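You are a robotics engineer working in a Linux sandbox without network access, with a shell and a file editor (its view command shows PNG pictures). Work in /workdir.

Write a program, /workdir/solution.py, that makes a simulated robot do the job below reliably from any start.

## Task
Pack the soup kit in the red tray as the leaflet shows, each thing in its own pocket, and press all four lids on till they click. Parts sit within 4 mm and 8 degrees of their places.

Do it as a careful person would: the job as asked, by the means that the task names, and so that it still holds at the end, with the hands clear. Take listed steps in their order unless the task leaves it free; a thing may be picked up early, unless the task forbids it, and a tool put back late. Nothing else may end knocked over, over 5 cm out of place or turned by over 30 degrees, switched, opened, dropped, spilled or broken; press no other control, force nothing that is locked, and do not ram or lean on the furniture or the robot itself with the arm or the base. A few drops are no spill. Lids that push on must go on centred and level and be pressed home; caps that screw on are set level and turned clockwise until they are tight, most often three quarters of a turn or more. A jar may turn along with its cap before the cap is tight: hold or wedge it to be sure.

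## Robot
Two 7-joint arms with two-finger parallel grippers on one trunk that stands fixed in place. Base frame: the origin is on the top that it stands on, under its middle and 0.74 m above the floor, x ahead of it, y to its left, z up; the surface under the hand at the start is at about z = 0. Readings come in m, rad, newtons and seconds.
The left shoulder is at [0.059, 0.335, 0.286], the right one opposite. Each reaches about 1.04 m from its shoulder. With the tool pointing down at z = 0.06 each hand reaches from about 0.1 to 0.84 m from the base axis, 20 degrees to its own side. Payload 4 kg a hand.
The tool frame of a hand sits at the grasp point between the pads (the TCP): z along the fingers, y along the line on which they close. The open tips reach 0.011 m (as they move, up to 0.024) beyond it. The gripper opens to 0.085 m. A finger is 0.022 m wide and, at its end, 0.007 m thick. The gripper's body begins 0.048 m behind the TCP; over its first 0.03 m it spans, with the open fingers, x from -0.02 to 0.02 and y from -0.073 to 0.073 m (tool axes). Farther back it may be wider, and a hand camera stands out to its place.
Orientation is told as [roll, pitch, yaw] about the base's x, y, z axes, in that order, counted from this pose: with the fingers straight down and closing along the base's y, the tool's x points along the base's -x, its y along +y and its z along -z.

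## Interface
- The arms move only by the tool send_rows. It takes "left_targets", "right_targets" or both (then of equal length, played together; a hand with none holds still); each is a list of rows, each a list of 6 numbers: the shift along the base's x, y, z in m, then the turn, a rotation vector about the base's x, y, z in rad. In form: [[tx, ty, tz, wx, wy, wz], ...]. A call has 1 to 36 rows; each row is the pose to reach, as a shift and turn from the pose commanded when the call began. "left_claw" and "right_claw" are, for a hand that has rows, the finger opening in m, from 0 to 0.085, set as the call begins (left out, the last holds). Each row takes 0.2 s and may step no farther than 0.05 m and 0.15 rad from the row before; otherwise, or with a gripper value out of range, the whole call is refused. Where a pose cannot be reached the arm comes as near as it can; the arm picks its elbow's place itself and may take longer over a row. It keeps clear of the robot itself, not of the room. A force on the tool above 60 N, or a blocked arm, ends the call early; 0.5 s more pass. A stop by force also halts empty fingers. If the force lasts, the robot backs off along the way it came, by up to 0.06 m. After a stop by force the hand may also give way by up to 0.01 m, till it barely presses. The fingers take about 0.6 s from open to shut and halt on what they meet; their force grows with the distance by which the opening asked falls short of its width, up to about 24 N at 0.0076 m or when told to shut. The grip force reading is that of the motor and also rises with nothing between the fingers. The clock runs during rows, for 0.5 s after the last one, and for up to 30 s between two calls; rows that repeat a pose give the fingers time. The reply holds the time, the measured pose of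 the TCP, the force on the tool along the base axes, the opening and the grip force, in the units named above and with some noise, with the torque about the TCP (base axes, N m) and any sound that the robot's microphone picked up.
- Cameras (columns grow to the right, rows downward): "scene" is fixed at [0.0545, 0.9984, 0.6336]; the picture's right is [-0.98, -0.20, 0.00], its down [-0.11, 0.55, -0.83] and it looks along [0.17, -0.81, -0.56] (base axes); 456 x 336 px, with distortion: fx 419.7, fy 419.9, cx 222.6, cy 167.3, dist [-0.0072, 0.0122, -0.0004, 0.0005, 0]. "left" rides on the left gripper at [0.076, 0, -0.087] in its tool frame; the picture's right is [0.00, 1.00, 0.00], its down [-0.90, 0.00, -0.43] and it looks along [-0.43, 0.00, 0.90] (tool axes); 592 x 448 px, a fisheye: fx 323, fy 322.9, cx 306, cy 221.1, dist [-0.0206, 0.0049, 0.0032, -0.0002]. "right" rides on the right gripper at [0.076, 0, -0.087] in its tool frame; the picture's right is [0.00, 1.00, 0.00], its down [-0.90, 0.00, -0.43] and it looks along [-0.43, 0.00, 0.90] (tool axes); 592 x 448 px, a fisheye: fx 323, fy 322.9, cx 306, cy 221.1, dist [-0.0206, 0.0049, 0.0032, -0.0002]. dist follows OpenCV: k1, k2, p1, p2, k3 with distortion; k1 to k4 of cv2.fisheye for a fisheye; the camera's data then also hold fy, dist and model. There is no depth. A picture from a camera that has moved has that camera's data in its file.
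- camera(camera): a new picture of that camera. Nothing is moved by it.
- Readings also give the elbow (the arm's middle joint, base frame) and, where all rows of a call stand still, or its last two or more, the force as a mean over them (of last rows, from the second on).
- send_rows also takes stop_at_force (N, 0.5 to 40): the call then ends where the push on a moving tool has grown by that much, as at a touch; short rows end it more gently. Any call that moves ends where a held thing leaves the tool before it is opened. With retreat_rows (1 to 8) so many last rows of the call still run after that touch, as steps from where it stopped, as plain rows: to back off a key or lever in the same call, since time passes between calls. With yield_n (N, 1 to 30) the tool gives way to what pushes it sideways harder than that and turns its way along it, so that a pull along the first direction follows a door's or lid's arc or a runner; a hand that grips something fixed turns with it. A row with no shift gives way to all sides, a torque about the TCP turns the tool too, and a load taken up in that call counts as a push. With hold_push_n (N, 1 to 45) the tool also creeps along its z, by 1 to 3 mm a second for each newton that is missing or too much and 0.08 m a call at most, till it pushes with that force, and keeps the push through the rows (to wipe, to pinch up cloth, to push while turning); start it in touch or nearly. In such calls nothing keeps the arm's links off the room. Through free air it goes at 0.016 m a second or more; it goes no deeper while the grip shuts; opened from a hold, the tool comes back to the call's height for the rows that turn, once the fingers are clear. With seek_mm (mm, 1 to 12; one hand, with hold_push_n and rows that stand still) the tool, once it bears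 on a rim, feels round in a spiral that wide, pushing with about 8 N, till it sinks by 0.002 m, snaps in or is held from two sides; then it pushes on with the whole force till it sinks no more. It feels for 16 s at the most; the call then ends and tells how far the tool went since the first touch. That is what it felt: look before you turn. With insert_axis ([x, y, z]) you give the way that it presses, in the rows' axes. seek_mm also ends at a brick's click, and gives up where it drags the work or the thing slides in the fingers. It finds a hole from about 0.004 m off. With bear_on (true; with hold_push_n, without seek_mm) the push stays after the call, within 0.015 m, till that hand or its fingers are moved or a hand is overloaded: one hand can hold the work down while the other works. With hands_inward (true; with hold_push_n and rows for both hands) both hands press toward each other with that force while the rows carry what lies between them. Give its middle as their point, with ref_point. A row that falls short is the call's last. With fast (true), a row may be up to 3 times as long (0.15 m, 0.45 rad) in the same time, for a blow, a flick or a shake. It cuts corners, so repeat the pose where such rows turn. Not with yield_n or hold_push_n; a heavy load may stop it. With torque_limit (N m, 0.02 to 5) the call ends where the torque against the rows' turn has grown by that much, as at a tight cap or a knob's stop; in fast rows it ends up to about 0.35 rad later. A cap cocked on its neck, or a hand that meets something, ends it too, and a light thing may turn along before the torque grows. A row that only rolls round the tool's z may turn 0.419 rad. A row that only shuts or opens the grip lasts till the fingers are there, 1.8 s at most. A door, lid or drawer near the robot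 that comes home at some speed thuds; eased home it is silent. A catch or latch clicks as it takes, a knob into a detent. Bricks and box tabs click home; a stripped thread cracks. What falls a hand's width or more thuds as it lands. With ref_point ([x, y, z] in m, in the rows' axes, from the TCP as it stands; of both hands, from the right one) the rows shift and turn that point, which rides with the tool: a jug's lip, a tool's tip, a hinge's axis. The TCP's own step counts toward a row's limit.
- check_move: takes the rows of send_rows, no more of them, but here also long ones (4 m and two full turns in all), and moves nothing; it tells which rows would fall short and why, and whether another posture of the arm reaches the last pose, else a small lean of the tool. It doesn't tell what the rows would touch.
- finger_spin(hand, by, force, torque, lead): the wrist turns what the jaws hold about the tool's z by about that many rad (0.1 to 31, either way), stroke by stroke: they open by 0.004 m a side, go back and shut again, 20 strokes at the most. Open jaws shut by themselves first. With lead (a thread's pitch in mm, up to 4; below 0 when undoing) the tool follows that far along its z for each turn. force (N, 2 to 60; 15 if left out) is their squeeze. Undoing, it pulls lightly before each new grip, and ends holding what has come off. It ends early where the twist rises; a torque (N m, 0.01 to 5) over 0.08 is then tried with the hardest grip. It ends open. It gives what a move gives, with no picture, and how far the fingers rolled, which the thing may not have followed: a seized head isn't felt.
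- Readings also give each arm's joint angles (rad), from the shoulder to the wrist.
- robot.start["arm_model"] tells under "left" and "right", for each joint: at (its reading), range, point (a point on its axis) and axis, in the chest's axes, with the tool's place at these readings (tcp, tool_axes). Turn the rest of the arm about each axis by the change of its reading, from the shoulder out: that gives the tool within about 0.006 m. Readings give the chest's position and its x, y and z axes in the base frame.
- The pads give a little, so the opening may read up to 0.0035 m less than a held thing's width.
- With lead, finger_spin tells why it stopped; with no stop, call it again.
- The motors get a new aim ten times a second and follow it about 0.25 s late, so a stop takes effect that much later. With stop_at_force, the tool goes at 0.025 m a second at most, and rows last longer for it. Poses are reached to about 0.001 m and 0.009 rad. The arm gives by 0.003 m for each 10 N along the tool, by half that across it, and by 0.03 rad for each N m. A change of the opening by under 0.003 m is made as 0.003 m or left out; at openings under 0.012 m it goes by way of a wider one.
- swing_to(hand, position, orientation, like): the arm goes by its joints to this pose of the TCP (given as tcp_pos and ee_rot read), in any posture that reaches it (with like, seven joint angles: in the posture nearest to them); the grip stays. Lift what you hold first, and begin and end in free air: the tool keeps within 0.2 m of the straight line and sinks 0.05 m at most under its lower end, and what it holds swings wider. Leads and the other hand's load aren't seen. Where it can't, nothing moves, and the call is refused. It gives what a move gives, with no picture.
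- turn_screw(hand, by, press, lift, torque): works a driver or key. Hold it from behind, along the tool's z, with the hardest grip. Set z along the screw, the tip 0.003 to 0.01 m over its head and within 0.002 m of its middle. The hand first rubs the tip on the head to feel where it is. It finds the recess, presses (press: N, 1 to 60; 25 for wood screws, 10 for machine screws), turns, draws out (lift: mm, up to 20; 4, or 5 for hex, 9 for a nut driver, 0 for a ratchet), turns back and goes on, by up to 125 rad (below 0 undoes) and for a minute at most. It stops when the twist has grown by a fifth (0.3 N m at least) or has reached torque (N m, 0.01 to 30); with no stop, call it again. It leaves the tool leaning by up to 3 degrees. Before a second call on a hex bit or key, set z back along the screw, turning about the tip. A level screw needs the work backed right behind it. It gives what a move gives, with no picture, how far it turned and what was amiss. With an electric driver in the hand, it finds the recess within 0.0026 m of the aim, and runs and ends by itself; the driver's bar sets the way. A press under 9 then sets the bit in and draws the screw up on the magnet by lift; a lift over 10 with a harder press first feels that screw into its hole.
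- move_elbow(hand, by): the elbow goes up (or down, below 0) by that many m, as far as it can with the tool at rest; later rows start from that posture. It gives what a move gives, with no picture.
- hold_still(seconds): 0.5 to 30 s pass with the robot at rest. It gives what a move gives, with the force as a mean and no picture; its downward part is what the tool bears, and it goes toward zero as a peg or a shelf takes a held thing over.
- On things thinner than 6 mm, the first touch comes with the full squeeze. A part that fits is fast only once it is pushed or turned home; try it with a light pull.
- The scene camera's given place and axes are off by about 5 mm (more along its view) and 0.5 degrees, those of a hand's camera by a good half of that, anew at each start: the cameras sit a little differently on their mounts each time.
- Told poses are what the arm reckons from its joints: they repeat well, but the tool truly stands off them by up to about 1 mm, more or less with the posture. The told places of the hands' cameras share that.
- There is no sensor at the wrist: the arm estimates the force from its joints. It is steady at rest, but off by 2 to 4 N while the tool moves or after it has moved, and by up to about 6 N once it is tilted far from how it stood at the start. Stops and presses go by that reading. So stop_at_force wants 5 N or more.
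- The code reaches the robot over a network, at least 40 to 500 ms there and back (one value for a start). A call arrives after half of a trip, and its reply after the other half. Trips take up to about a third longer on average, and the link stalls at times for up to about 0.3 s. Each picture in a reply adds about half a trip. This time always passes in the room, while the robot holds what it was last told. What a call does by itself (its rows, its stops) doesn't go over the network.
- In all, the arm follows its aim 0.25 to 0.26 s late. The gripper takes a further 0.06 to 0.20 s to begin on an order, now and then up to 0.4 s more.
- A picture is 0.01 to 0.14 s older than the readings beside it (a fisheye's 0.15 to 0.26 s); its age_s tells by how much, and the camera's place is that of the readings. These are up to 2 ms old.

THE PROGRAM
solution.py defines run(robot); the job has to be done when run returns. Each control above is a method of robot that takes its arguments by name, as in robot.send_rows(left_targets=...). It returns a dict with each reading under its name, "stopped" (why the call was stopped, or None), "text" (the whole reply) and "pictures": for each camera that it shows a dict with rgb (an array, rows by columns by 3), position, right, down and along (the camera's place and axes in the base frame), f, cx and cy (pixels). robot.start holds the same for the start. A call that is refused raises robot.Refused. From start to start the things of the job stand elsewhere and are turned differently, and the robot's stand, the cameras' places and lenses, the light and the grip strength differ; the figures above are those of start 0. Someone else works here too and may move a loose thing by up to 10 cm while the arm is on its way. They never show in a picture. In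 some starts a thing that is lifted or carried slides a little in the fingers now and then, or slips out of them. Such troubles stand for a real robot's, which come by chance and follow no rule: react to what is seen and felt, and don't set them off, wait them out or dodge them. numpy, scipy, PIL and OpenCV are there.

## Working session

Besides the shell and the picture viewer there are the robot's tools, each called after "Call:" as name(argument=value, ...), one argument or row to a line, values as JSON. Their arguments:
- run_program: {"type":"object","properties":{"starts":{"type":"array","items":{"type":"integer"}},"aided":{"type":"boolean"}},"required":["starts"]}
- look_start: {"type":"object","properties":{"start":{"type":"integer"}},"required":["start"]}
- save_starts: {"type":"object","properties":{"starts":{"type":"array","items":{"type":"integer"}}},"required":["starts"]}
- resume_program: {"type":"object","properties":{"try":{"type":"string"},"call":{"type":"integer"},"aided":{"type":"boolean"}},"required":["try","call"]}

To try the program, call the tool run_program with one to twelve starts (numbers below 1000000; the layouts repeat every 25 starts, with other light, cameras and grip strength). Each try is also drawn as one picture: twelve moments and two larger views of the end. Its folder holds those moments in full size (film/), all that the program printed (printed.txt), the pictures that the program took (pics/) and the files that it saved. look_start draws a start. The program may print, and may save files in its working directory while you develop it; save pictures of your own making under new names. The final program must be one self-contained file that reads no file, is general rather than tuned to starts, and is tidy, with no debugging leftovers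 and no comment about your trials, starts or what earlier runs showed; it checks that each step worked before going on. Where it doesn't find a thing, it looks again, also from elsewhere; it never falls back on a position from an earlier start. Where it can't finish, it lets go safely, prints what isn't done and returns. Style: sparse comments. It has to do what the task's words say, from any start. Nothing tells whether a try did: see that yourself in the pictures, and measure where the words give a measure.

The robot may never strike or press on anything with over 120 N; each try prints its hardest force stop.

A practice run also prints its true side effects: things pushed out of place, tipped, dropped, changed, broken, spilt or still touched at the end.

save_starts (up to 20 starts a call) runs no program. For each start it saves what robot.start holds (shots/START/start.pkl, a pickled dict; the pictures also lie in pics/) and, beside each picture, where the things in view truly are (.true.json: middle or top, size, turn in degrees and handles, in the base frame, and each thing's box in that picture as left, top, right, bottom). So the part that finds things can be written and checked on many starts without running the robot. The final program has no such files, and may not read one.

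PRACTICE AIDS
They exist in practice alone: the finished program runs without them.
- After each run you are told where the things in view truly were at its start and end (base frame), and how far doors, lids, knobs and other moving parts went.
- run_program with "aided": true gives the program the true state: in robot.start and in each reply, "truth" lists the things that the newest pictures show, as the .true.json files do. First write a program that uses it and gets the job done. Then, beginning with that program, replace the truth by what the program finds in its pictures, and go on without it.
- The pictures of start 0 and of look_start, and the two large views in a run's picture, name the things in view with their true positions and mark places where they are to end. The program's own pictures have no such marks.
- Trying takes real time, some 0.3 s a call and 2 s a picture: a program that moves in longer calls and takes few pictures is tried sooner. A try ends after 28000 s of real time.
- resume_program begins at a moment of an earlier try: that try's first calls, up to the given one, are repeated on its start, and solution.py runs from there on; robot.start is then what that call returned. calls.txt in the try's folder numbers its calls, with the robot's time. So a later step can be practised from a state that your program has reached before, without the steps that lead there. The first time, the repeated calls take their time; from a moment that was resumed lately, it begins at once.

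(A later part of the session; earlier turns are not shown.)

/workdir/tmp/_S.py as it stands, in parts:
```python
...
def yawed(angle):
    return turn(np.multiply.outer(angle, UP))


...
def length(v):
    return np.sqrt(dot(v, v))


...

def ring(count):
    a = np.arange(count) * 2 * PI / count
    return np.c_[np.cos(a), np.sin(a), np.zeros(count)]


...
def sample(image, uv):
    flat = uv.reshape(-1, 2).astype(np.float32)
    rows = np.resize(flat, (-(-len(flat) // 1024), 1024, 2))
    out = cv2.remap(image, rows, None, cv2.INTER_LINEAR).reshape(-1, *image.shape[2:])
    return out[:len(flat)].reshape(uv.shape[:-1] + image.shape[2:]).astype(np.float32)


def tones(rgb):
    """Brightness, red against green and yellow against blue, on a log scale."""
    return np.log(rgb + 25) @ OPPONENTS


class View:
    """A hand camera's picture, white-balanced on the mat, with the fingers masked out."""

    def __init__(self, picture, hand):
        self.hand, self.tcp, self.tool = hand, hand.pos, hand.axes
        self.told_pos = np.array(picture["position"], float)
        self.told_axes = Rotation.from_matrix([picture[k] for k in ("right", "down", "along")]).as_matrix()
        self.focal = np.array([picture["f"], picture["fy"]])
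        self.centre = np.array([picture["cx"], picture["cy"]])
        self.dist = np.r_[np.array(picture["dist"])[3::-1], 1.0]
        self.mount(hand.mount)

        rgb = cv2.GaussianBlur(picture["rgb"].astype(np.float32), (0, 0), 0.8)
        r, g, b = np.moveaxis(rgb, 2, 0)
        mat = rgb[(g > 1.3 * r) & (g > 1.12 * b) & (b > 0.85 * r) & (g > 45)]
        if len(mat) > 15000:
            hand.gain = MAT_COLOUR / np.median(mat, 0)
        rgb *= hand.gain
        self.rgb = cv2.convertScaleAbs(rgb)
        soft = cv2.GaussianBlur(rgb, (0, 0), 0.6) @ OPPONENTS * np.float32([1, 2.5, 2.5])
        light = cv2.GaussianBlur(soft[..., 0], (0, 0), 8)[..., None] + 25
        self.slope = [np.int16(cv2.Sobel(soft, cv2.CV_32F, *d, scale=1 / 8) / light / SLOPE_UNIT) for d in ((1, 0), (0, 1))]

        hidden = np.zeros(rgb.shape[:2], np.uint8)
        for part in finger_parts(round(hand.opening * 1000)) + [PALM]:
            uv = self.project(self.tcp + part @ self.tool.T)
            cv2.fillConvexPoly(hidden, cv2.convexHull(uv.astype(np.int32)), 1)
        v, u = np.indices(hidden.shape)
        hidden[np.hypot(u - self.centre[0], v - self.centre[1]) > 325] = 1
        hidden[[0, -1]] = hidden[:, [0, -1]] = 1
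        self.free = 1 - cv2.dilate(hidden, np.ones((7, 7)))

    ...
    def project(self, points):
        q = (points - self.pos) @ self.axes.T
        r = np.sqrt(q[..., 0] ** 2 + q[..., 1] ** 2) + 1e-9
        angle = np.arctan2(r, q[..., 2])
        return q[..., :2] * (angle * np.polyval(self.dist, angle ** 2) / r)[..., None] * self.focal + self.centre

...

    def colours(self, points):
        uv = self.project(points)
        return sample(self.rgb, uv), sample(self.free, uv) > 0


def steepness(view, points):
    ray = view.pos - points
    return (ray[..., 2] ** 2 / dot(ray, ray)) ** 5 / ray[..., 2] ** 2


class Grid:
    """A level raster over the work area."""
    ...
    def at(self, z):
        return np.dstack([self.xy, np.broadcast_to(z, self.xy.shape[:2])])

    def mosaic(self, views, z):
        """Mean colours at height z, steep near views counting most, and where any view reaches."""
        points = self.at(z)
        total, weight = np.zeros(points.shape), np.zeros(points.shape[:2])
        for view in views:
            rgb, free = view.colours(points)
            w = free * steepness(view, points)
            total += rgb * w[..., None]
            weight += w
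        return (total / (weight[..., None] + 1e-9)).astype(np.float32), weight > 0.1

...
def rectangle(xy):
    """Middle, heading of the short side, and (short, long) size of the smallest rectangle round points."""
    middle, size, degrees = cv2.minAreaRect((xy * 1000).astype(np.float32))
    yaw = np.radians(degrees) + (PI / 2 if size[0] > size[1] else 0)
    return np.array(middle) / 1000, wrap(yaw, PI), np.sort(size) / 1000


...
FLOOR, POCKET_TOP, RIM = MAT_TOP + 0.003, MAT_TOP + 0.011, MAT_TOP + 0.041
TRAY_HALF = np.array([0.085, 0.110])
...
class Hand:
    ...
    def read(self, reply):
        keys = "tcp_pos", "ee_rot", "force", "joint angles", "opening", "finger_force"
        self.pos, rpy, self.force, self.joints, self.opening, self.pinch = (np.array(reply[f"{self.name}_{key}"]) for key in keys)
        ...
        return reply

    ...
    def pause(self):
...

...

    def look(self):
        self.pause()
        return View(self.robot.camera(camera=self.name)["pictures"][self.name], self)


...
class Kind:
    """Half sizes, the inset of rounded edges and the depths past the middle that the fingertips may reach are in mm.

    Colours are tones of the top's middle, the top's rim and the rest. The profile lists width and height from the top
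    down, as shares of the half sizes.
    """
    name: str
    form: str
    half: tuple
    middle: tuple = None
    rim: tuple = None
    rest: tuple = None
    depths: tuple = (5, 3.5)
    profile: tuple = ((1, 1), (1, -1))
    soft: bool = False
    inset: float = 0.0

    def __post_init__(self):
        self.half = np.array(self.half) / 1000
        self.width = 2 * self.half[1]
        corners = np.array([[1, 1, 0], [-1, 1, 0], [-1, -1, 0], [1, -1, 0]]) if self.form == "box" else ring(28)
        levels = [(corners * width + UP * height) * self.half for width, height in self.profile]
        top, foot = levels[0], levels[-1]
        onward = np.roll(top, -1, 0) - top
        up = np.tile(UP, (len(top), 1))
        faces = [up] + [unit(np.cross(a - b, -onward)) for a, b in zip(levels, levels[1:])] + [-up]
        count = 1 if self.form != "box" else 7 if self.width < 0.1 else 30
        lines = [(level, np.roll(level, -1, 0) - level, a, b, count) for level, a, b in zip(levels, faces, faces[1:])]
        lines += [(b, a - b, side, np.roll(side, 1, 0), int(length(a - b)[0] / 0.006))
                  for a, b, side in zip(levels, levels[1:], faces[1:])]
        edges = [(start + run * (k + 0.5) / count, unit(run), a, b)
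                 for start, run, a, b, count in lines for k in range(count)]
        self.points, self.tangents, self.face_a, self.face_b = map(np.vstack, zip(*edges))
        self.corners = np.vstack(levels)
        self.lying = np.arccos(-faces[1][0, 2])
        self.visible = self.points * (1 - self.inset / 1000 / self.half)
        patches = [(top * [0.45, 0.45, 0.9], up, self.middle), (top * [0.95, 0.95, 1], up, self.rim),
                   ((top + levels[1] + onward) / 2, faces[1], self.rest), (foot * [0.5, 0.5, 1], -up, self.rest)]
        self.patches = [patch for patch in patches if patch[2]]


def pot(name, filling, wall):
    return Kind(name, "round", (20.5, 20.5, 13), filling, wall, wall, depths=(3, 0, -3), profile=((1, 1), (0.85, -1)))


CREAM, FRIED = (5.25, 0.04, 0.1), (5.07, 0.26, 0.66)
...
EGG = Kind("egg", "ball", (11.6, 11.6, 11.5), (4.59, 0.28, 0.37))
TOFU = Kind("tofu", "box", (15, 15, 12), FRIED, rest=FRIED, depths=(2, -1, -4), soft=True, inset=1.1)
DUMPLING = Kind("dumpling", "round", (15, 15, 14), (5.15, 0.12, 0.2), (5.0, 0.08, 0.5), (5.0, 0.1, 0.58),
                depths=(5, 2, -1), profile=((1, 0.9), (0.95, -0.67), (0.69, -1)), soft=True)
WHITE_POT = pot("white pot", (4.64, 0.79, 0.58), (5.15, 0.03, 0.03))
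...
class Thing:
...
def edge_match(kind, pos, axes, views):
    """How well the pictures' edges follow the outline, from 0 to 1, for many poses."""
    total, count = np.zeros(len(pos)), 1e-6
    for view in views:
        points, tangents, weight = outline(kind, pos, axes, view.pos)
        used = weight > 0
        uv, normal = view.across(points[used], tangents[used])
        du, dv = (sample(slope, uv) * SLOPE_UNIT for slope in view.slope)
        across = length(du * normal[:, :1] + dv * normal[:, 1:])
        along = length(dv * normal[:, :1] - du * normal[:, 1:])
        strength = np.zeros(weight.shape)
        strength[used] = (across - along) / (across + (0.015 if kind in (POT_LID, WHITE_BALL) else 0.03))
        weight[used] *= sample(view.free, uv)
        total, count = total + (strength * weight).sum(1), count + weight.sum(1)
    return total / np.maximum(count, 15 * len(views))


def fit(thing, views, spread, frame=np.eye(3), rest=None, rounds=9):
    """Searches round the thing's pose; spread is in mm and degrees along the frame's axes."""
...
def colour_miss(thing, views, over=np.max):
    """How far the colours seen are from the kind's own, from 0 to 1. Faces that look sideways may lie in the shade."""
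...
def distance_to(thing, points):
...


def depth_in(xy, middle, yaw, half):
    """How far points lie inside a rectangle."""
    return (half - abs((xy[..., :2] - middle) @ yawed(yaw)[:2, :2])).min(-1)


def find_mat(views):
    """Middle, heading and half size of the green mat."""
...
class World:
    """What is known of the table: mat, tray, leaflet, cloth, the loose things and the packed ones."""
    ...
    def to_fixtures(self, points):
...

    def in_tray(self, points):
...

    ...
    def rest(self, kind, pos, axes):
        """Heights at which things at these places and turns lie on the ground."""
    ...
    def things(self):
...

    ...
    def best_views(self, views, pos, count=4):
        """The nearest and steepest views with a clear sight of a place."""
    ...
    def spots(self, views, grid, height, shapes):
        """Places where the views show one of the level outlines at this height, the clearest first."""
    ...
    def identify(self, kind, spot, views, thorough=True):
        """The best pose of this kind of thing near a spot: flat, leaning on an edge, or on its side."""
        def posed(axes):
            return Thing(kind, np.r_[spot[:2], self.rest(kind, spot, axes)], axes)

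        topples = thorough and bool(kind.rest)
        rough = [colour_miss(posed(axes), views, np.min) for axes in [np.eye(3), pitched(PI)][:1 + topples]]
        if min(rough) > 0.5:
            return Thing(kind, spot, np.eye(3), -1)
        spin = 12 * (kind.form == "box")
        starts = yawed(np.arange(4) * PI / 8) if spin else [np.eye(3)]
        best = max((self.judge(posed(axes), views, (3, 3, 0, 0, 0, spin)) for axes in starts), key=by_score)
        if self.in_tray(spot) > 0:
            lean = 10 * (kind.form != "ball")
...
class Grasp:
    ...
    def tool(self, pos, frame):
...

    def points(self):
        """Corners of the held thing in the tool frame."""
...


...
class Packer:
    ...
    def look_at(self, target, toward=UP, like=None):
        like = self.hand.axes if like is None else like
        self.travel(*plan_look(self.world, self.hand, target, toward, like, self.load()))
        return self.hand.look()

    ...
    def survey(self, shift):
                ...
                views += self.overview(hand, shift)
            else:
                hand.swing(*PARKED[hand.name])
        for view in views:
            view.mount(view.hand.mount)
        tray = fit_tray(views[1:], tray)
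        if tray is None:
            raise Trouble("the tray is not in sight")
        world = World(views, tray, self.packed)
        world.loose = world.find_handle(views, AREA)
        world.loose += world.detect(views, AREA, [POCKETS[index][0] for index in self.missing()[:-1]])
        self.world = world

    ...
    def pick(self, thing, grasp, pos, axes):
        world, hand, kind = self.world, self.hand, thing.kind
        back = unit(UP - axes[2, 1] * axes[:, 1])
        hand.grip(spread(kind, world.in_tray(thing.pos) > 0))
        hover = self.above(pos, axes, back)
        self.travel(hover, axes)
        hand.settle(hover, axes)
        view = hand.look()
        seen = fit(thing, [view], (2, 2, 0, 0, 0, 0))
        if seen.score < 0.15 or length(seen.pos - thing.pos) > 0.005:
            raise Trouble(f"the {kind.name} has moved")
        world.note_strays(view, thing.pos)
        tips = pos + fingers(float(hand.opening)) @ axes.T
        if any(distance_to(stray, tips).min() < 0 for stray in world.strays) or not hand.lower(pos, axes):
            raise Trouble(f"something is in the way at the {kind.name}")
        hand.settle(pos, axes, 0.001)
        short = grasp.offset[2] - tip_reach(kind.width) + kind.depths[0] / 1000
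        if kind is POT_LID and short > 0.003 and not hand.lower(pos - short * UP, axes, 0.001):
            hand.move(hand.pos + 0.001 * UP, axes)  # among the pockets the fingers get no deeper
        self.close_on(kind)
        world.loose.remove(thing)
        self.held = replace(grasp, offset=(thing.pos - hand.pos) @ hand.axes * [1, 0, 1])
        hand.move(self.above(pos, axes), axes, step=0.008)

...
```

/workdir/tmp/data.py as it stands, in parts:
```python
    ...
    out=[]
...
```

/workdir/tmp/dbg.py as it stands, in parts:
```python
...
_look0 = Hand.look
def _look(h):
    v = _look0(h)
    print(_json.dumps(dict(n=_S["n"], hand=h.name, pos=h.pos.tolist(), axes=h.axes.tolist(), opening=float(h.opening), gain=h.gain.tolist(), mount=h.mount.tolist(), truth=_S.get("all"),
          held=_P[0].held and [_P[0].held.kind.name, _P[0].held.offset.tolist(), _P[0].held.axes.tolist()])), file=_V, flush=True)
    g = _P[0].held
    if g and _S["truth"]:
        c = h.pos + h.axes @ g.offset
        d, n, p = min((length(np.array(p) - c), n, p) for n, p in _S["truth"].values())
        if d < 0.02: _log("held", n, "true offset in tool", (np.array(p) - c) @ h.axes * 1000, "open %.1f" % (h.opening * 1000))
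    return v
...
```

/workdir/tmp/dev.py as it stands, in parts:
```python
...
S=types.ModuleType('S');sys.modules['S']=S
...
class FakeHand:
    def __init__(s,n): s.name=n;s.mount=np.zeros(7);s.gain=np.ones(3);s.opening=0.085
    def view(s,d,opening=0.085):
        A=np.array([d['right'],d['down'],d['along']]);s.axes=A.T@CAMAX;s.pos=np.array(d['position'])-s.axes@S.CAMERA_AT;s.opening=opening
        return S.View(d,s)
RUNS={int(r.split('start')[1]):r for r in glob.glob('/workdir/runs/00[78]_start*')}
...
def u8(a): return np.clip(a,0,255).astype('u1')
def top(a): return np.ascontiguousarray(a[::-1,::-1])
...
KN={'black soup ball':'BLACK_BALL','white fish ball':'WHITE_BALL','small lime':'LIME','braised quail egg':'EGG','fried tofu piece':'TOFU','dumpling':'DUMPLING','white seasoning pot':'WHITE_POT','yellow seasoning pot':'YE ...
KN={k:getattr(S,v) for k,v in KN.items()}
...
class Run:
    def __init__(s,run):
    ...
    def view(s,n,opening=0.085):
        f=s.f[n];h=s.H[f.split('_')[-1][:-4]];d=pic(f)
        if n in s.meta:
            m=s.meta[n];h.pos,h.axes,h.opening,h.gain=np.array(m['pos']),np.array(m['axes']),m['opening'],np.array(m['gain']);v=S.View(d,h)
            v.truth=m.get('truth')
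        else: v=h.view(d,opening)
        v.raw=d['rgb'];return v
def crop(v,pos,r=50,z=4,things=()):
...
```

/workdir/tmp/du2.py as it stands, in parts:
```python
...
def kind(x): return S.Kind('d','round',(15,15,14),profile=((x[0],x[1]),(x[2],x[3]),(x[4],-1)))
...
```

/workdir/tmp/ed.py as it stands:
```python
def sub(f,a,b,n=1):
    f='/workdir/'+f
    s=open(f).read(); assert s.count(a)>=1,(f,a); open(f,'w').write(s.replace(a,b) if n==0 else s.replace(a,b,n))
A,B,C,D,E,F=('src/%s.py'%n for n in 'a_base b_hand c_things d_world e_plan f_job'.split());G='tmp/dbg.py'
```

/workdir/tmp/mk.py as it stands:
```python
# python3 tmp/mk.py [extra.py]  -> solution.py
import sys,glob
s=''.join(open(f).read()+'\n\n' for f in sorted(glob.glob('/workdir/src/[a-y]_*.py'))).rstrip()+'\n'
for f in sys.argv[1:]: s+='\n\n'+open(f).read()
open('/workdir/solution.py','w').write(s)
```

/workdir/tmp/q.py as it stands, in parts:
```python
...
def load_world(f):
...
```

View /workdir/tmp/o.png

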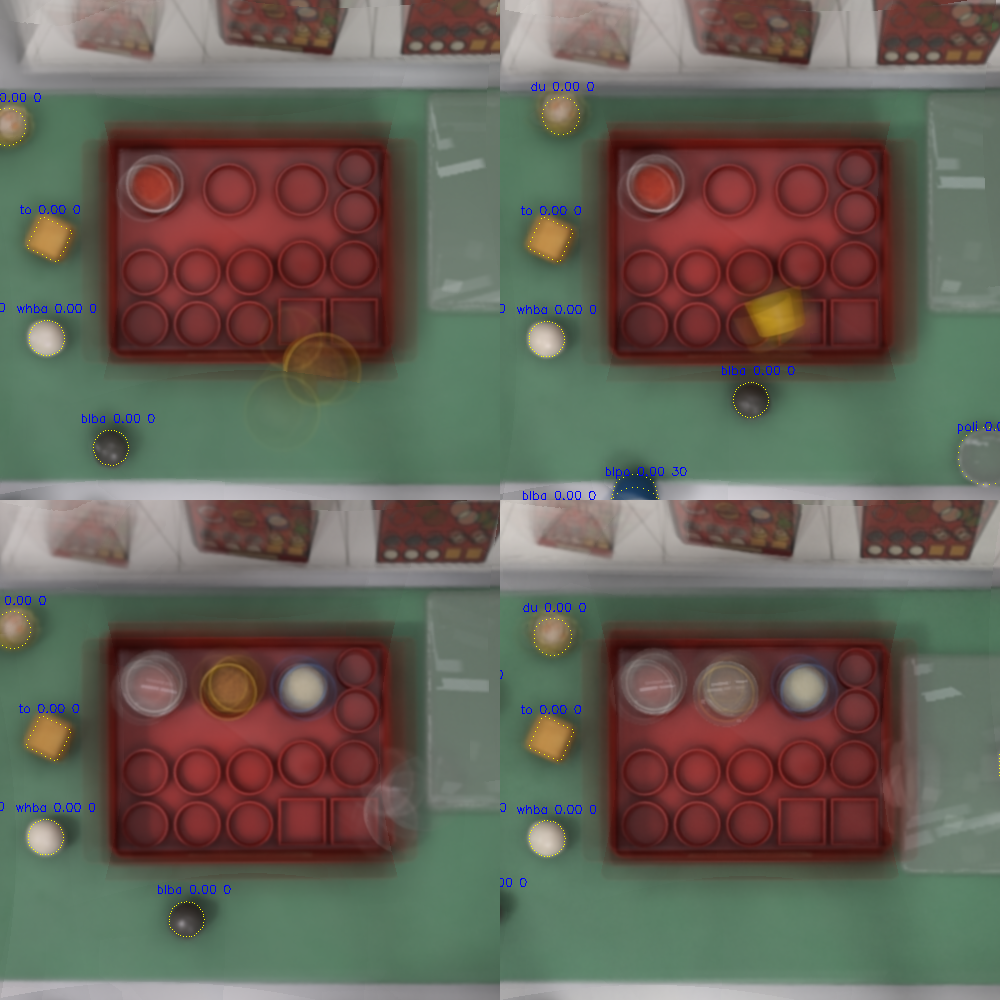

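```bash
cd /workdir/tmp; cat > a.py <<'E'
from q import *
rows=[]
for s,n,p in ((126,298,(.298,.134,.065)),(134,325,(.332,.153,.039)),(129,937,(.335,.06,.045)),(131,1044,(.345,.055,.04))):
    run='/workdir/runs/052_start%d'%s;R=Run(run);w=load_world(run+'/world%d.pkl'%n)
    V=[R.view(k) for k in R.meta if n-66<=k<=n]
    B=w.best_views(V,np.array(p),5)
    rows.append(np.hstack([crop(v,p,r=60,z=2) for v in B]))
cv2.imwrite('o.png',np.vstack(rows)[:,:,::-1])
E
python3 a.py
```

```text
(no output)
```

View /workdir/tmp/o.png

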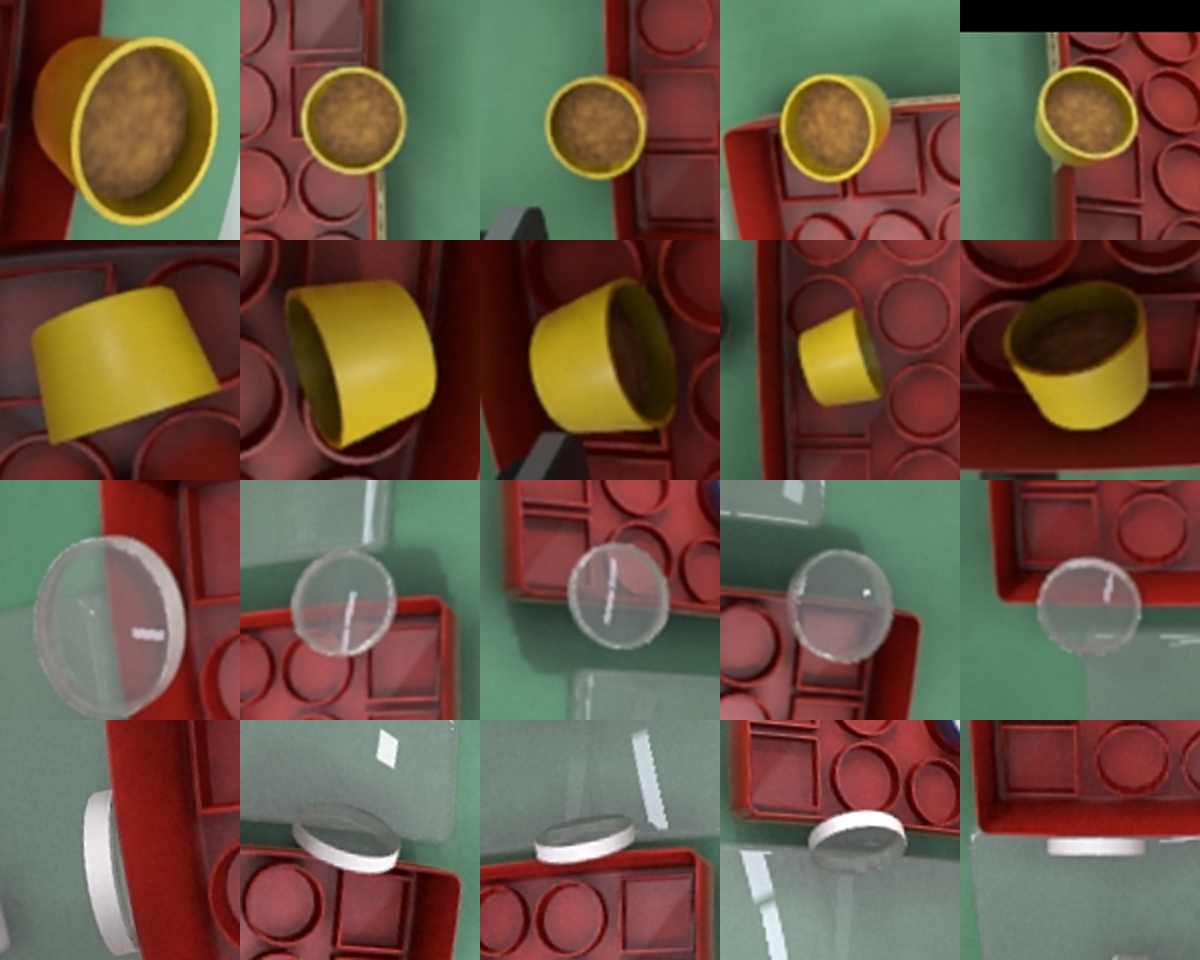

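```bash
cd /workdir; cat > tmp/a.py <<'E'
import glob,re
for f in sorted(glob.glob('/workdir/runs/*/log.txt')):
    L=open(f).read().splitlines()
    for i,l in enumerate(L):
        if 'STOPPED' in l and 'left the tool' in l:
            pk=[x for x in L[:i] if re.search(r'\spick <',x)]
            if not pk: continue
            k=pk[-1];n0=int(k.split()[0]);t0=float(k.split()[1])
            g=[x for x in L[:i] if re.search(r'\sgrip ',x)][-1]
            name=re.search(r'<([a-z ]+) \[([^\]]*)\]',k)
            nxt=[x for x in L[i:] if 'found' in x]
            ab=''.join(w[:2] for w in name[1].split())
            print(f.split('/')[-2],l.split()[0],'dt %.1f'%(float(l.split()[1])-float(g.split()[1])),'dn',int(l.split()[0])-int(g.split()[0]),name[1],name[2],re.search(r'row \d+',l)[0],'->',re.findall(ab+r'\([^)]*\)\S*',nxt[0]) if nxt else '')
E
python3 tmp/a.py
```

```text
028_start1 138 dt 10.3 dn 7 yellow pot 162.  103.6  13.  row 4 -> ['yepo(431,187,26)0.70']
029_start1 747 dt 2.3 dn 1 dumpling 480.2 365.6  24.  row 5 -> ['du(458,422,24)0.70', 'du(481,365,24)0.58']
029_start3 768 dt 1.7 dn 1 dumpling 443.1 552.9  14.8 row 5 -> ['du(441,551,14)t89']
029_start7 706 dt 2.1 dn 1 tofu 391.6 331.3  22.  row 5 -> ['to(391,403,22)0.66', 'to(391,332,22)0.54']
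029_start7 865 dt 2.3 dn 1 tofu 369.5 339.3  22.  row 5 -> 
044_start16 139 dt 3.8 dn 2 yellow pot 161.5 -55.5  13.  row 3 -> ['yepo(170,-16,13)0.76']
044_start16 889 dt 1.8 dn 1 tofu 389.7 404.6  22.  row 5 -> []
044_start9 949 dt 3.0 dn 3 dumpling 489.3 323.3  24.  row 5 -> 
046_start101 746 dt 20.0 dn 9 dumpling 479.1 365.7  24.  row 9 -> ['du(458,422,24)0.68', 'du(381,339,24)0.66']
046_start102 186 dt 3.7 dn 2 white pot 252.5 226.5  23.  row 3 -> ['whpo(264,235,23)0.71']
049_start114 201 dt 6.2 dn 2 pot lid  254.  -115.2   14.5 row 18 -> ['poli(94,-182,4)0.67', 'poli(92,-71,4)0.62', 'poli(364,171,17)0.49']
049_start120 125 dt 12.1 dn 8 white pot 172.4 294.6  13.  row 10 -> ['whpo(430,248,26)0.77']
049_start120 256 dt 3.7 dn 2 yellow pot 168.3 162.   13.  row 4 -> ['yepo(204,164,23)0.72']
049_start121 853 dt 18.6 dn 8 dumpling 542.9 463.3  14.  row 5 -> ['du(380,390,24)t89']
049_start121 868 dt 26.6 dn 14 dumpling 542.9 463.3  14.  row 3 -> ['du(380,390,24)t89']
049_start121 1168 dt 22.7 dn 10 dumpling 359.2 341.3  24.  row 3 -> ['du(361,389,24)t89']
049_start121 1484 dt 19.9 dn 8 dumpling 359.7 390.7  24.  row 3 -> ['du(357,400,24)t89']
049_start122 224 dt 4.2 dn 2 pot lid  251.7 -143.7   14.5 row 5 -> ['poli(279,-95,14)0.65', 'poli(143,-56,4)0.44', 'poli(184,-291,14)0.35']
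052_start127 180 dt 4.5 dn 2 white pot 241.8  93.8  23.  row 8 -> ['whpo(362,170,30)t22']
052_start129 202 dt 3.9 dn 2 white pot 395.4 254.1  34.4 row 5 -> ['whpo(391,228,26)0.58']
```

```bash
cd /workdir; cp -r src tmp/src_v6; python3 tmp/mk.py tmp/dbg.py; wc -l solution.py
```

```text
1540 solution.py
```

Call:
run_program(
  starts=[146],
)

```text
start 146: the program ran to its end; ended at 2618 s after 1043 calls; force stops 0; side effects: none; picture: runs/053_start146/film.png
truly, at the start (base frame, m): black soup ball middle [0.258, 0.309, 0.023], turned -101.0 degrees; black soup ball middle [0.138, 0.475, 0.013], turned -84.0 degrees; black soup ball middle [0.155, 0.311, 0.013], turned -162.0 degrees; white fish ball middle [0.152, 0.182, 0.013], turned -178.0 degrees; white fish ball middle [0.312, 0.407, 0.023], turned -78.0 degrees; white fish ball middle [0.31, 0.479, 0.023], turned -83.0 degrees; fried tofu piece middle [0.391, 0.331, 0.022], turned -115.0 degrees; fried tofu piece middle [0.503, 0.534, 0.017], turned -98.0 degrees; dumpling middle [0.491, 0.328, 0.024], turned 131.0 degrees; dumpling middle [0.545, 0.464, 0.014], turned 101.0 degrees; small lime middle [0.313, 0.553, 0.013], turned 155.0 degrees; braised quail egg middle [0.438, 0.486, 0.022], turned -93.0 degrees; white seasoning pot middle [0.168, 0.249, 0.013], turned -75.0 degrees; yellow seasoning pot middle [0.179, -0.078, 0.018], turned 160.0 degrees; blue seasoning pot middle [0.146, 0.397, 0.013], turned 168.0 degrees; pot lid middle [0.119, 0.032, 0.005], turned 117.0 degrees
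truly, at the end (base frame, m): black soup ball middle [0.258, 0.309, 0.023], turned -101.0 degrees; black soup ball middle [0.138, 0.475, 0.013], turned -84.0 degrees; black soup ball middle [0.155, 0.311, 0.013], turned -162.0 degrees; white fish ball middle [0.152, 0.182, 0.013], turned -178.0 degrees; white fish ball middle [0.312, 0.407, 0.023], turned -78.0 degrees; white fish ball middle [0.31, 0.479, 0.023], turned -83.0 degrees; fried tofu piece middle [0.391, 0.331, 0.022], turned -115.0 degrees; fried tofu piece middle [0.503, 0.534, 0.017], turned -98.0 degrees; dumpling middle [0.491, 0.328, 0.024], turned 131.0 degrees; dumpling middle [0.545, 0.464, 0.014], turned 101.0 degrees; small lime middle [0.313, 0.553, 0.013], turned 155.0 degrees; braised quail egg middle [0.438, 0.486, 0.022], turned -93.0 degrees; white seasoning pot middle [0.429, 0.246, 0.026], turned -120.0 degrees; yellow seasoning pot middle [0.43, 0.188, 0.026], turned 129.0 degrees; blue seasoning pot middle [0.27, 0.202, 0.023], turned -175.0 degrees; pot lid middle [0.119, 0.032, 0.005], turned 117.0 degrees
239 Trouble: stopped in row 5 (right hand): the held thing left the tool; the commanded pose is now the measured one
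316 Trouble: no blue pot is in sight
382 Trouble: no blue pot is in sight
448 Trouble: no blue pot is in sight
513 Trouble: no blue pot is in sight
579 Trouble: no blue pot is in sight
645 Trouble: no blue pot is in sight
711 Trouble: no blue pot is in sight
777 Trouble: no blue pot is in sight
842 Trouble: no blue pot is in sight
908 Trouble: no blue pot is in sight
974 Trouble: no blue pot is in sight
1040 Trouble: no blue pot is in sight
1043 Not done: blue pot, pot lid, pot lid, pot lid, white ball, white ball, white ball, black ball, black ball, black ball, tofu, tofu, dumpling, dumpling, lime, egg, tray lid
calls 1043 t 2617.4 cpu 443
```

```bash
cd /workdir/tmp; cat > a.py <<'E'
from q import *
rows=[]
for s,n,p in ((146,316,(.27,.202,.023)),):
    run='/workdir/runs/053_start%d'%s;R=Run(run);w=load_world(run+'/world%d.pkl'%n)
    V=[R.view(k) for k in R.meta if n-75<=k<=n]
    p=np.array(p);B=w.best_views(V,p,4)
    k=S.BLUE_POT
    for th in (False,True):
        t=w.identify(k,p,B,th);print(t.pos,t.tilt,t.score,S.colour_miss(t,B,np.array))
    t=S.fit(S.Thing(k,p,np.eye(3)),B,(2,2,0,0,0,0));print(t.pos,t.score,S.colour_miss(t,B,np.array))
    G=S.Grid(p[:2]-.06,p[:2]+.06,.002)
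    print(w.spots(V,G,0.024,[(S.DUMPLING,0),(S.BLUE_POT,0)]))
    print([(t.kind.name,t.pos) for t in w.loose])
    rows.append(np.hstack([crop(v,p,r=60,z=2,things=[t]) for v in B]))
cv2.imwrite('o.png',np.vstack(rows)[:,:,::-1])
E
python3 a.py; grep -E "found" ../runs/053_start146/log.txt | cut -c1-520 | head -3
```

```text
[0.27 0.2  0.02] 0.0 0.10044823014828463 [0.02 0.07 0.95]
[0.27 0.2  0.02] 0.0 0.10044823014828463 [0.02 0.07 0.95]
[0.27 0.2  0.02] 0.6694582975205433 [0.02 0.07 0.95]
(array([[0.27, 0.2 , 0.03],
       [0.32, 0.17, 0.04]]), array([1, 0]))
[('tray lid', array([ 0.42, -0.08,  0.03])), ('egg', array([0.44, 0.49, 0.02])), ('lime', array([0.31, 0.55, 0.01])), ('black ball', array([0.14, 0.47, 0.01])), ('black ball', array([0.15, 0.31, 0.01])), ('black ball', array([0.26, 0.31, 0.02])), ('tofu', array([0.39, 0.33, 0.02])), ('dumpling', array([0.49, 0.33, 0.02])), ('tofu', array([0.5 , 0.53, 0.02])), ('dumpling', array([0.54, 0.46, 0.01])), ('white ball', array([0.31, 0.48, 0.02])), ('white ball', array([0.31, 0.41, 0.02])), ('white ball', array([0.15, 0.18, 0.01])), ('pot lid', array([0.23, 0.03, 0.01])), ('pot lid', array([ 0.18, -0.17,  0.01])), ('pot lid', array([0.27, 0.2 , 0.01]))]
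  87  181.0     found 19 of 19 trli(418,-82,31)0.58 eg(436,486,21)0.83 li(311,552,13)0.82 blba(137,474,13)0.77 blba(154,310,13)0.75 blba(257,308,23)0.74 du(489,327,24)0.72 to(389,331,22)0.70 to(501,533,16)t23 0.63 yepo(176,-77,17)t25 0.62 blpo(144,395,13)0.62 whpo(167,248,13)0.54 du(542,464,14)t88 0.76 whba(309,479,23)0.85 whba(311,407,23)0.84 whba(150,181,13)0.69 poli(228,30,14)0.72 poli(178,-172,10)t18 0.55 poli(118,32,4)0.44
 316  704.1     found 16 of 17 trli(418,-82,31)0.58 eg(436,486,21)0.84 li(311,552,13)0.83 blba(137,474,13)0.77 blba(154,310,13)0.75 blba(257,308,23)0.74 to(389,331,22)0.70 du(489,328,24)0.68 to(501,534,16)t23 0.62 du(542,464,14)t88 0.77 whba(309,479,23)0.85 whba(311,407,23)0.84 whba(150,181,13)0.68 poli(227,31,14)0.69 poli(179,-172,10)t14 0.59 poli(268,198,14)0.49
 382  873.2     found 16 of 17 trli(418,-82,31)0.57 eg(436,486,21)0.83 li(311,552,13)0.82 blba(137,474,13)0.77 blba(154,310,13)0.75 blba(257,308,23)0.75 du(489,328,24)0.68 to(389,330,22)0.68 to(501,533,16)t23 0.62 du(542,464,14)t88 0.77 whba(309,479,23)0.84 whba(311,407,23)0.84 whba(151,181,13)0.65 poli(227,30,14)0.70 poli(178,-173,9)t18 0.56 poli(265,202,14)0.46
```

View /workdir/tmp/o.png

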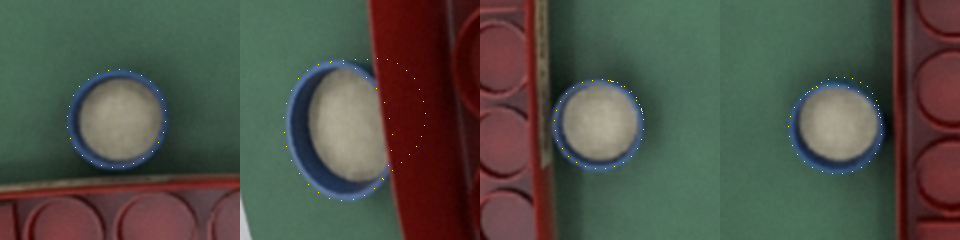

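```bash
cd /workdir/tmp; cat > a.py <<'E'
from ed import *
sub(A,'''        self.hand, self.tcp, self.tool = hand, hand.pos, hand.axes
''','''        self.hand, self.tray = hand, tray
''')
sub(A,'def __init__(self, picture, hand):','def __init__(self, picture, hand, tray):')
sub(A,'self.project(self.tcp + part @ self.tool.T)','self.project(hand.pos + part @ hand.axes.T)')
sub(A,'''    def colours(self, points):
        uv = self.project(points)
        return sample(self.rgb, uv), sample(self.free, uv) > 0
''','''    def sees(self, points, uv):
        """Which points are in the picture and hidden neither by the fingers nor by the tray's walls."""
        free = sample(self.free, uv) > 0
        if self.tray is None:
            return free
        ray = self.pos - points
        at_rim = points + ray * np.maximum((RIM - points[..., 2:]) / ray[..., 2:], 0)
        inside = depth_in(np.array([points, at_rim]), self.tray[:2], self.tray[2], TRAY_HALF) > 0
        return free & (inside[0] == inside[1])

    def colours(self, points):
        uv = self.project(points)
        return sample(self.rgb, uv), self.sees(points, uv)

    def oddness(self, points):
        """How much the colours at points stand out from their wider surroundings, from 0 to 1."""
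        small = cv2.resize(self.rgb, None, fx=0.25, fy=0.25, interpolation=cv2.INTER_AREA)
        gap = (tones(np.float32(small)) - tones(np.float32(cv2.medianBlur(small, 37)))) * np.float32([0.3, 1, 1])
        uv = self.project(points)
        return sample(np.tanh((length(gap) / 0.15) ** 2), (uv - 1.5) / 4), self.sees(points, uv)
''')
sub(D,'''def depth_in(xy, middle, yaw, half):
    """How far points lie inside a rectangle."""
    return (half - abs((xy[..., :2] - middle) @ yawed(yaw)[:2, :2])).min(-1)


''','')
sub(A,'''def ring(count):''','''def depth_in(points, middle, yaw, half):
    """How far points lie inside a level rectangle."""
    x, y, c, s = points[..., 0] - middle[0], points[..., 1] - middle[1], np.cos(yaw), np.sin(yaw)
    return np.minimum(half[0] - abs(c * x + s * y), half[1] - abs(c * y - s * x))


def ring(count):''')
sub(B,'''    def look(self):
        self.pause()
        return View(self.robot.camera(camera=self.name)["pictures"][self.name], self)''','''    def look(self, tray=None):
        self.pause()
        return View(self.robot.camera(camera=self.name)["pictures"][self.name], self, tray)''')
sub(C,'weight[used] *= sample(view.free, uv)','weight[used] *= view.sees(points[used], uv)')
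sub(C,'''    Colours are tones of the top's middle, the top's rim and the rest. The profile lists width and height from the top
    down, as shares of the half sizes.
''','''    Colours are tones of the top's middle and of the rest. The profile lists width and height from the top down, as
    shares of the half sizes.
''')
sub(C,'''    rim: tuple = None
    rest: tuple = None
''','''    skin: tuple = None
''')
sub(C,'''        patches = [(top * [0.45, 0.45, 0.9], up, self.middle), (top * [0.95, 0.95, 1], up, self.rim),
                   ((top + levels[1] + onward) / 2, faces[1], self.rest), (foot * [0.5, 0.5, 1], -up, self.rest)]
''','''        sides = np.vstack([(top + levels[1] + onward) / 2, (top + onward / 2) * [0.95 - self.inset / 10] * 2 + [1]]), np.vstack([faces[1], up])
        patches = [(top * [0.45, 0.45, 0.9], up, self.middle), (*sides, self.skin), (foot * [0.5, 0.5, 1], -up, self.skin)]
''')
sub(C,'''        sides = np.vstack([(top + levels[1] + onward) / 2, (top + onward / 2) * [0.95 - self.inset / 10] * 2 + [1]]), np.vstack([faces[1], up])
''','''        sides = np.vstack([(top + levels[1] + onward) / 2, rim]), np.vstack([faces[1], up])
''')
sub(C,'''        sides = np.vstack([(top''','''        rim = top * [0.95, 0.95, 1] if self.form == "round" else top * [0.7, 0.7, 1]
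        sides = np.vstack([(top''')
sub(C,'filling, wall, wall, depths','filling, wall, depths')
sub(C,'FRIED, rest=FRIED, depths','FRIED, FRIED, depths')
sub(C,'''(5.15, 0.12, 0.2), (5.0, 0.08, 0.5), (5.0, 0.1, 0.58),
                depths=(5, 2, -1), profile''','''(5.15, 0.12, 0.2), (5.0, 0.09, 0.54), depths=(5, 2, -1),
                profile''')
sub(D,'bool(kind.rest)','bool(kind.skin)');sub(F,'bool(kind.rest)','bool(kind.skin)')
sub(F,'return self.hand.look()','return self.hand.look(self.world.tray)')
sub(F,'        view = hand.look()\n','        view = hand.look(world.tray)\n')
sub(F,'''        world = World(views, tray, self.packed)''','''        for view in views:
            view.tray = tray
        world = World(views, tray, self.packed)''')
sub(G,'def _look(h):\n    v = _look0(h)','def _look(h, *a):\n    v = _look0(h, *a)')
sub('tmp/dev.py','return S.View(d,s)','return S.View(d,s,None)')
sub('tmp/dev.py','v=S.View(d,h)','v=S.View(d,h,getattr(s,"tray",None))')
sub('tmp/redo.py','    V=[R.view','    R.tray=old.tray;V=[R.view')
E
python3 a.py; grep -n "view.tcp\|\.tool\b" ../src/*.py | grep -v "grasp.tool"; cat > drops.py <<'E'
from q import *
import re
def survey_at(run,n):
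    R=Run(run);w=load_world(run+'/world%d.pkl'%n);R.tray=w.tray
    st=max(int(l.split()[0]) for l in open(run+'/log.txt') if re.match(r'\s*\d+\s+\S+\s+survey',l) and int(l.split()[0])<n)
    ks=[k for k in R.meta if st<=k<=n];V=[R.view(k) for k in ks]
    T={}
    for k in ks:
        for o in R.meta[k]['truth'] or []:
            if o['name'] in KN: T[(o['name'],tuple(np.round(np.array(o['centre'])*100)))]=o
    return w,V,list(T.values())
def after_drops(pat):
    out=[]
    for run in sorted(glob.glob('/workdir/runs/'+pat)):
        ws=sorted(int(re.findall(r'world(\d+)',f)[0]) for f in glob.glob(run+'/world*.pkl'))
        for l in open(run+'/log.txt'):
            if 'DROP' in l or 'PRINT' in l and 'left the tool' in l:
                n=int(l.split()[0]);m=[k for k in ws if k>n]
                if m: out.append((run,m[0]))
    return out
if __name__=='__main__':
    from scipy.ndimage import gaussian_filter,maximum_filter
    ims=[]
    for run,n in after_drops('052_*')+after_drops('053_*')+[('/workdir/runs/049_start114',min(int(re.findall(r'world(\d+)',f)[0]) for f in glob.glob('/workdir/runs/049_start114/world2*.pkl')))]:
        w,V,T=survey_at(run,n)
        G=S.Grid(w.tray[:2]-[0.15,0.175],w.tray[:2]+[0.15,0.175],0.004)
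        P=np.stack([G.at(z) for z in np.arange(0.012,0.09,0.004)],2)
        tot,wt=0,1e-3
        for v in V:
            o,f=v.oddness(P);k=f*S.steepness(v,P)**0.3;tot=tot+k*o;wt=wt+k
        sc=gaussian_filter((tot/wt)**3,2,mode='nearest')
        pk=(sc==maximum_filter(sc,5))&(sc>0.05)
        C=P[pk][np.argsort(-sc[pk])];s=np.sort(sc[pk])[::-1]
        w.loose=[t for t in w.loose if w.in_tray(t.pos)<-0.02 and t.kind is not S.POT_LID]
        keep=[i for i,c in enumerate(C) if all(S.distance_to(t,c)>0.007 for t in w.things()) and w.to_fixtures(c[None])[0]>0.01]
        print(run[-12:],n,' '.join('(%d,%d,%d)%.2f'%(*C[i]*1000,s[i]) for i in keep[:6]),'| true',[(o['name'][:7],(np.array(o['centre'])*1000).round().tolist(),o['tilt']) for o in T if w.in_tray(np.array(o['centre']))>-0.05 and all(S.length(t.pos-o['centre'])>0.008 for t in w.things())],flush=True)
        ims.append(cv2.resize(top(u8(sc.max(2)*400)),(176,150)))
    while len(ims)%6: ims.append(ims[0]*0)
    cv2.imwrite('o.png',np.vstack([np.hstack(ims[i:i+6]) for i in range(0,len(ims),6)]))
E
time python3 drops.py
```

```text
052_start126 171 (520,160,12)0.98 (416,52,12)0.91 (312,80,48)0.91 (316,264,55)0.91 (384,280,44)0.91 (452,80,52)0.89 | true [('white s', [346.0, 235.0, 34.0], 0)]
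052_start126 298 (512,156,12)0.99 (312,80,44)0.92 (316,260,55)0.92 (300,128,88)0.91 (380,284,40)0.90 (452,256,60)0.90 | true [('yellow ', [298.0, 134.0, 65.0], 0)]
052_start127 251 (511,128,12)0.99 (503,200,12)0.97 (455,88,60)0.93 (431,48,12)0.92 (315,256,60)0.92 (455,260,55)0.92 | true [('white s', [362.0, 171.0, 32.0], 27)]
052_start127 414 (511,160,12)0.99 (335,192,36)0.98 (407,48,12)0.93 (383,276,44)0.92 (315,260,55)0.92 (347,268,60)0.91 | true [('yellow ', [339.0, 195.0, 34.0], 0)]
052_start127 566 (331,176,36)0.98 (395,48,12)0.92 (315,256,60)0.92 (451,200,68)0.90 (311,80,48)0.90 (447,204,88)0.90 | true [('blue se', [332.0, 178.0, 34.0], 0)]
052_start127 700 (507,156,12)0.97 (451,84,55)0.93 (503,208,12)0.93 (315,260,55)0.92 (347,272,52)0.90 (447,156,88)0.90 | true [('pot lid', [290.0, 18.0, 15.0], 180)]
052_start127 1117 (509,152,12)0.97 (361,108,24)0.97 (505,188,12)0.94 (453,80,52)0.93 (317,260,55)0.93 (413,48,12)0.91 | true []
052_start127 1275 (354,272,52)0.93 (318,264,52)0.92 (418,56,20)0.91 (454,84,52)0.91 (510,136,12)0.91 (394,272,48)0.90 | true []
052_start129 182 (511,172,12)0.98 (367,52,12)0.94 (475,52,12)0.91 (311,80,48)0.91 (455,76,48)0.91 (423,52,12)0.91 | true [('white s', [396.0, 255.0, 34.0], 0)]
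052_start129 273 (511,192,12)0.98 (387,48,12)0.94 (451,80,52)0.91 (459,48,12)0.91 (311,80,48)0.91 (447,236,88)0.90 | true [('white s', [390.0, 228.0, 31.0], 20)]
052_start129 409 (370,128,28)0.98 (506,200,12)0.97 (506,164,20)0.97 (454,76,48)0.91 (310,80,48)0.90 (418,52,12)0.90 | true [('yellow ', [371.0, 130.0, 30.0], 17)]
052_start129 586 (394,107,28)0.98 (506,163,12)0.97 (506,199,12)0.95 (382,47,12)0.93 (450,195,68)0.91 (450,83,60)0.91 | true [('blue se', [397.0, 110.0, 31.0], 24)]
052_start129 812 (506,171,12)0.96 (506,199,12)0.95 (450,79,52)0.92 (314,75,48)0.92 (446,179,88)0.91 (446,235,88)0.89 | true [('pot lid', [271.0, 251.0, 15.0], 0)]
052_start129 937 (506,163,12)0.95 (450,87,60)0.92 (310,83,48)0.91 (438,47,12)0.91 (410,47,12)0.90 (310,263,48)0.89 | true []
052_start131 209 (515,193,12)0.99 (439,53,12)0.93 (315,261,60)0.93 (359,261,44)0.91 (451,81,52)0.90 (311,81,48)0.90 | true [('white s', [364.0, 258.0, 34.0], 80)]
052_start131 367 (515,165,12)0.99 (351,185,32)0.97 (375,49,12)0.93 (455,85,60)0.93 (315,261,55)0.92 (407,49,12)0.91 | true [('yellow ', [356.0, 188.0, 34.0], 0)]
052_start131 496 (375,185,40)0.98 (515,165,12)0.98 (511,121,16)0.96 (455,77,48)0.92 (443,241,88)0.91 (311,81,48)0.91 | true [('blue se', [374.0, 184.0, 34.0], 0)]
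052_start131 624 (515,197,12)0.97 (511,161,12)0.97 (403,49,12)0.94 (451,85,55)0.94 (335,165,16)0.92 (311,77,44)0.91 | true []
052_start131 894 (511,166,12)0.95 (531,26,68)0.93 (391,130,20)0.93 (531,22,48)0.93 (451,82,48)0.92 (447,194,55)0.92 | true [('pot lid', [395.0, 132.0, 34.0], 32)]
052_start131 1044 (451,85,55)0.93 (507,181,12)0.93 (311,77,44)0.91 (315,265,48)0.91 (527,25,52)0.90 (451,269,48)0.88 | true []
052_start134 196 (512,176,12)0.99 (512,196,12)0.99 (280,132,12)0.93 (316,264,52)0.92 (312,80,52)0.91 (452,236,88)0.91 | true [('white s', [350.0, 253.0, 34.0], 0)]
052_start134 325 (328,152,36)0.98 (512,124,12)0.98 (516,176,12)0.97 (456,80,52)0.91 (416,48,12)0.91 (364,48,12)0.91 | true [('yellow ', [332.0, 153.0, 39.0], 87)]
052_start141 177 (512,169,12)0.98 (416,53,12)0.94 (316,265,55)0.92 (476,297,36)0.90 (312,81,48)0.90 (456,265,55)0.90 | true [('white s', [407.0, 219.0, 30.0], 18)]
052_start141 319 (512,165,12)0.97 (368,49,12)0.95 (316,261,55)0.93 (400,49,12)0.92 (352,273,52)0.91 (312,77,48)0.91 | true []
052_start141 460 (341,181,36)0.99 (513,153,12)0.97 (413,53,12)0.93 (373,49,12)0.92 (317,265,55)0.91 (337,261,84)0.91 | true [('blue se', [343.0, 183.0, 34.0], 0)]
052_start141 589 (508,157,12)0.95 (384,49,12)0.93 (316,261,55)0.93 (448,189,52)0.92 (392,281,48)0.91 (448,177,88)0.91 | true [('pot lid', [259.0, 26.0, 15.0], 180)]
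052_start141 980 (355,184,24)0.96 (511,148,12)0.95 (451,192,52)0.93 (407,52,12)0.93 (511,200,12)0.92 (455,88,60)0.92 | true [('pot lid', [356.0, 185.0, 26.0], 0)]
052_start141 1181 (319,261,55)0.92 (455,85,52)0.92 (427,49,12)0.91 (511,141,12)0.91 (435,73,44)0.91 (351,269,55)0.90 | true []
053_start146 316 (507,193,12)0.94 (507,161,12)0.94 (311,261,52)0.92 (451,197,68)0.92 (427,53,12)0.92 (447,77,48)0.90 | true []
049_start114 266 (508,164,12)0.97 (364,168,12)0.97 (448,196,60)0.93 (452,84,55)0.92 (312,80,48)0.91 (448,204,88)0.91 | true []
real	0m35.980s
user	0m35.463s
sys	0m1.018s
```

```bash
cd /workdir/tmp; cat > a.py <<'E'
from drops import *
rows=[]
for run,n in (('052_start129',937),('052_start131',1044),('052_start126',171),('052_start127',1275)):
    w,V,T=survey_at('/workdir/runs/'+run,n)
    B=w.best_views(V,np.r_[w.tray[:2],0.03],4)[2:]
    r=[]
    for v in B:
        t=S.tones(np.float32(v.rgb))
        r+=[cv2.resize(v.rgb,None,fx=.55,fy=.55),cv2.resize(cv2.applyColorMap(u8((t[...,1]+0.4)*180),cv2.COLORMAP_TURBO)[:,:,::-1],None,fx=.55,fy=.55)]
    rows.append(np.hstack(r))
bar=cv2.applyColorMap(u8(np.tile(np.linspace(0,255,rows[0].shape[1]),(20,1))),cv2.COLORMAP_TURBO)[:,:,::-1].copy()
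for x in np.arange(-.4,1.01,.1): cv2.putText(bar,'%.1f'%x,(int((x+.4)*180/255*bar.shape[1]),14),0,.4,(0,0,0))
cv2.imwrite('o.png',np.vstack(rows+[bar])[:,:,::-1])
E
python3 a.py
```

```text
(no output)
```

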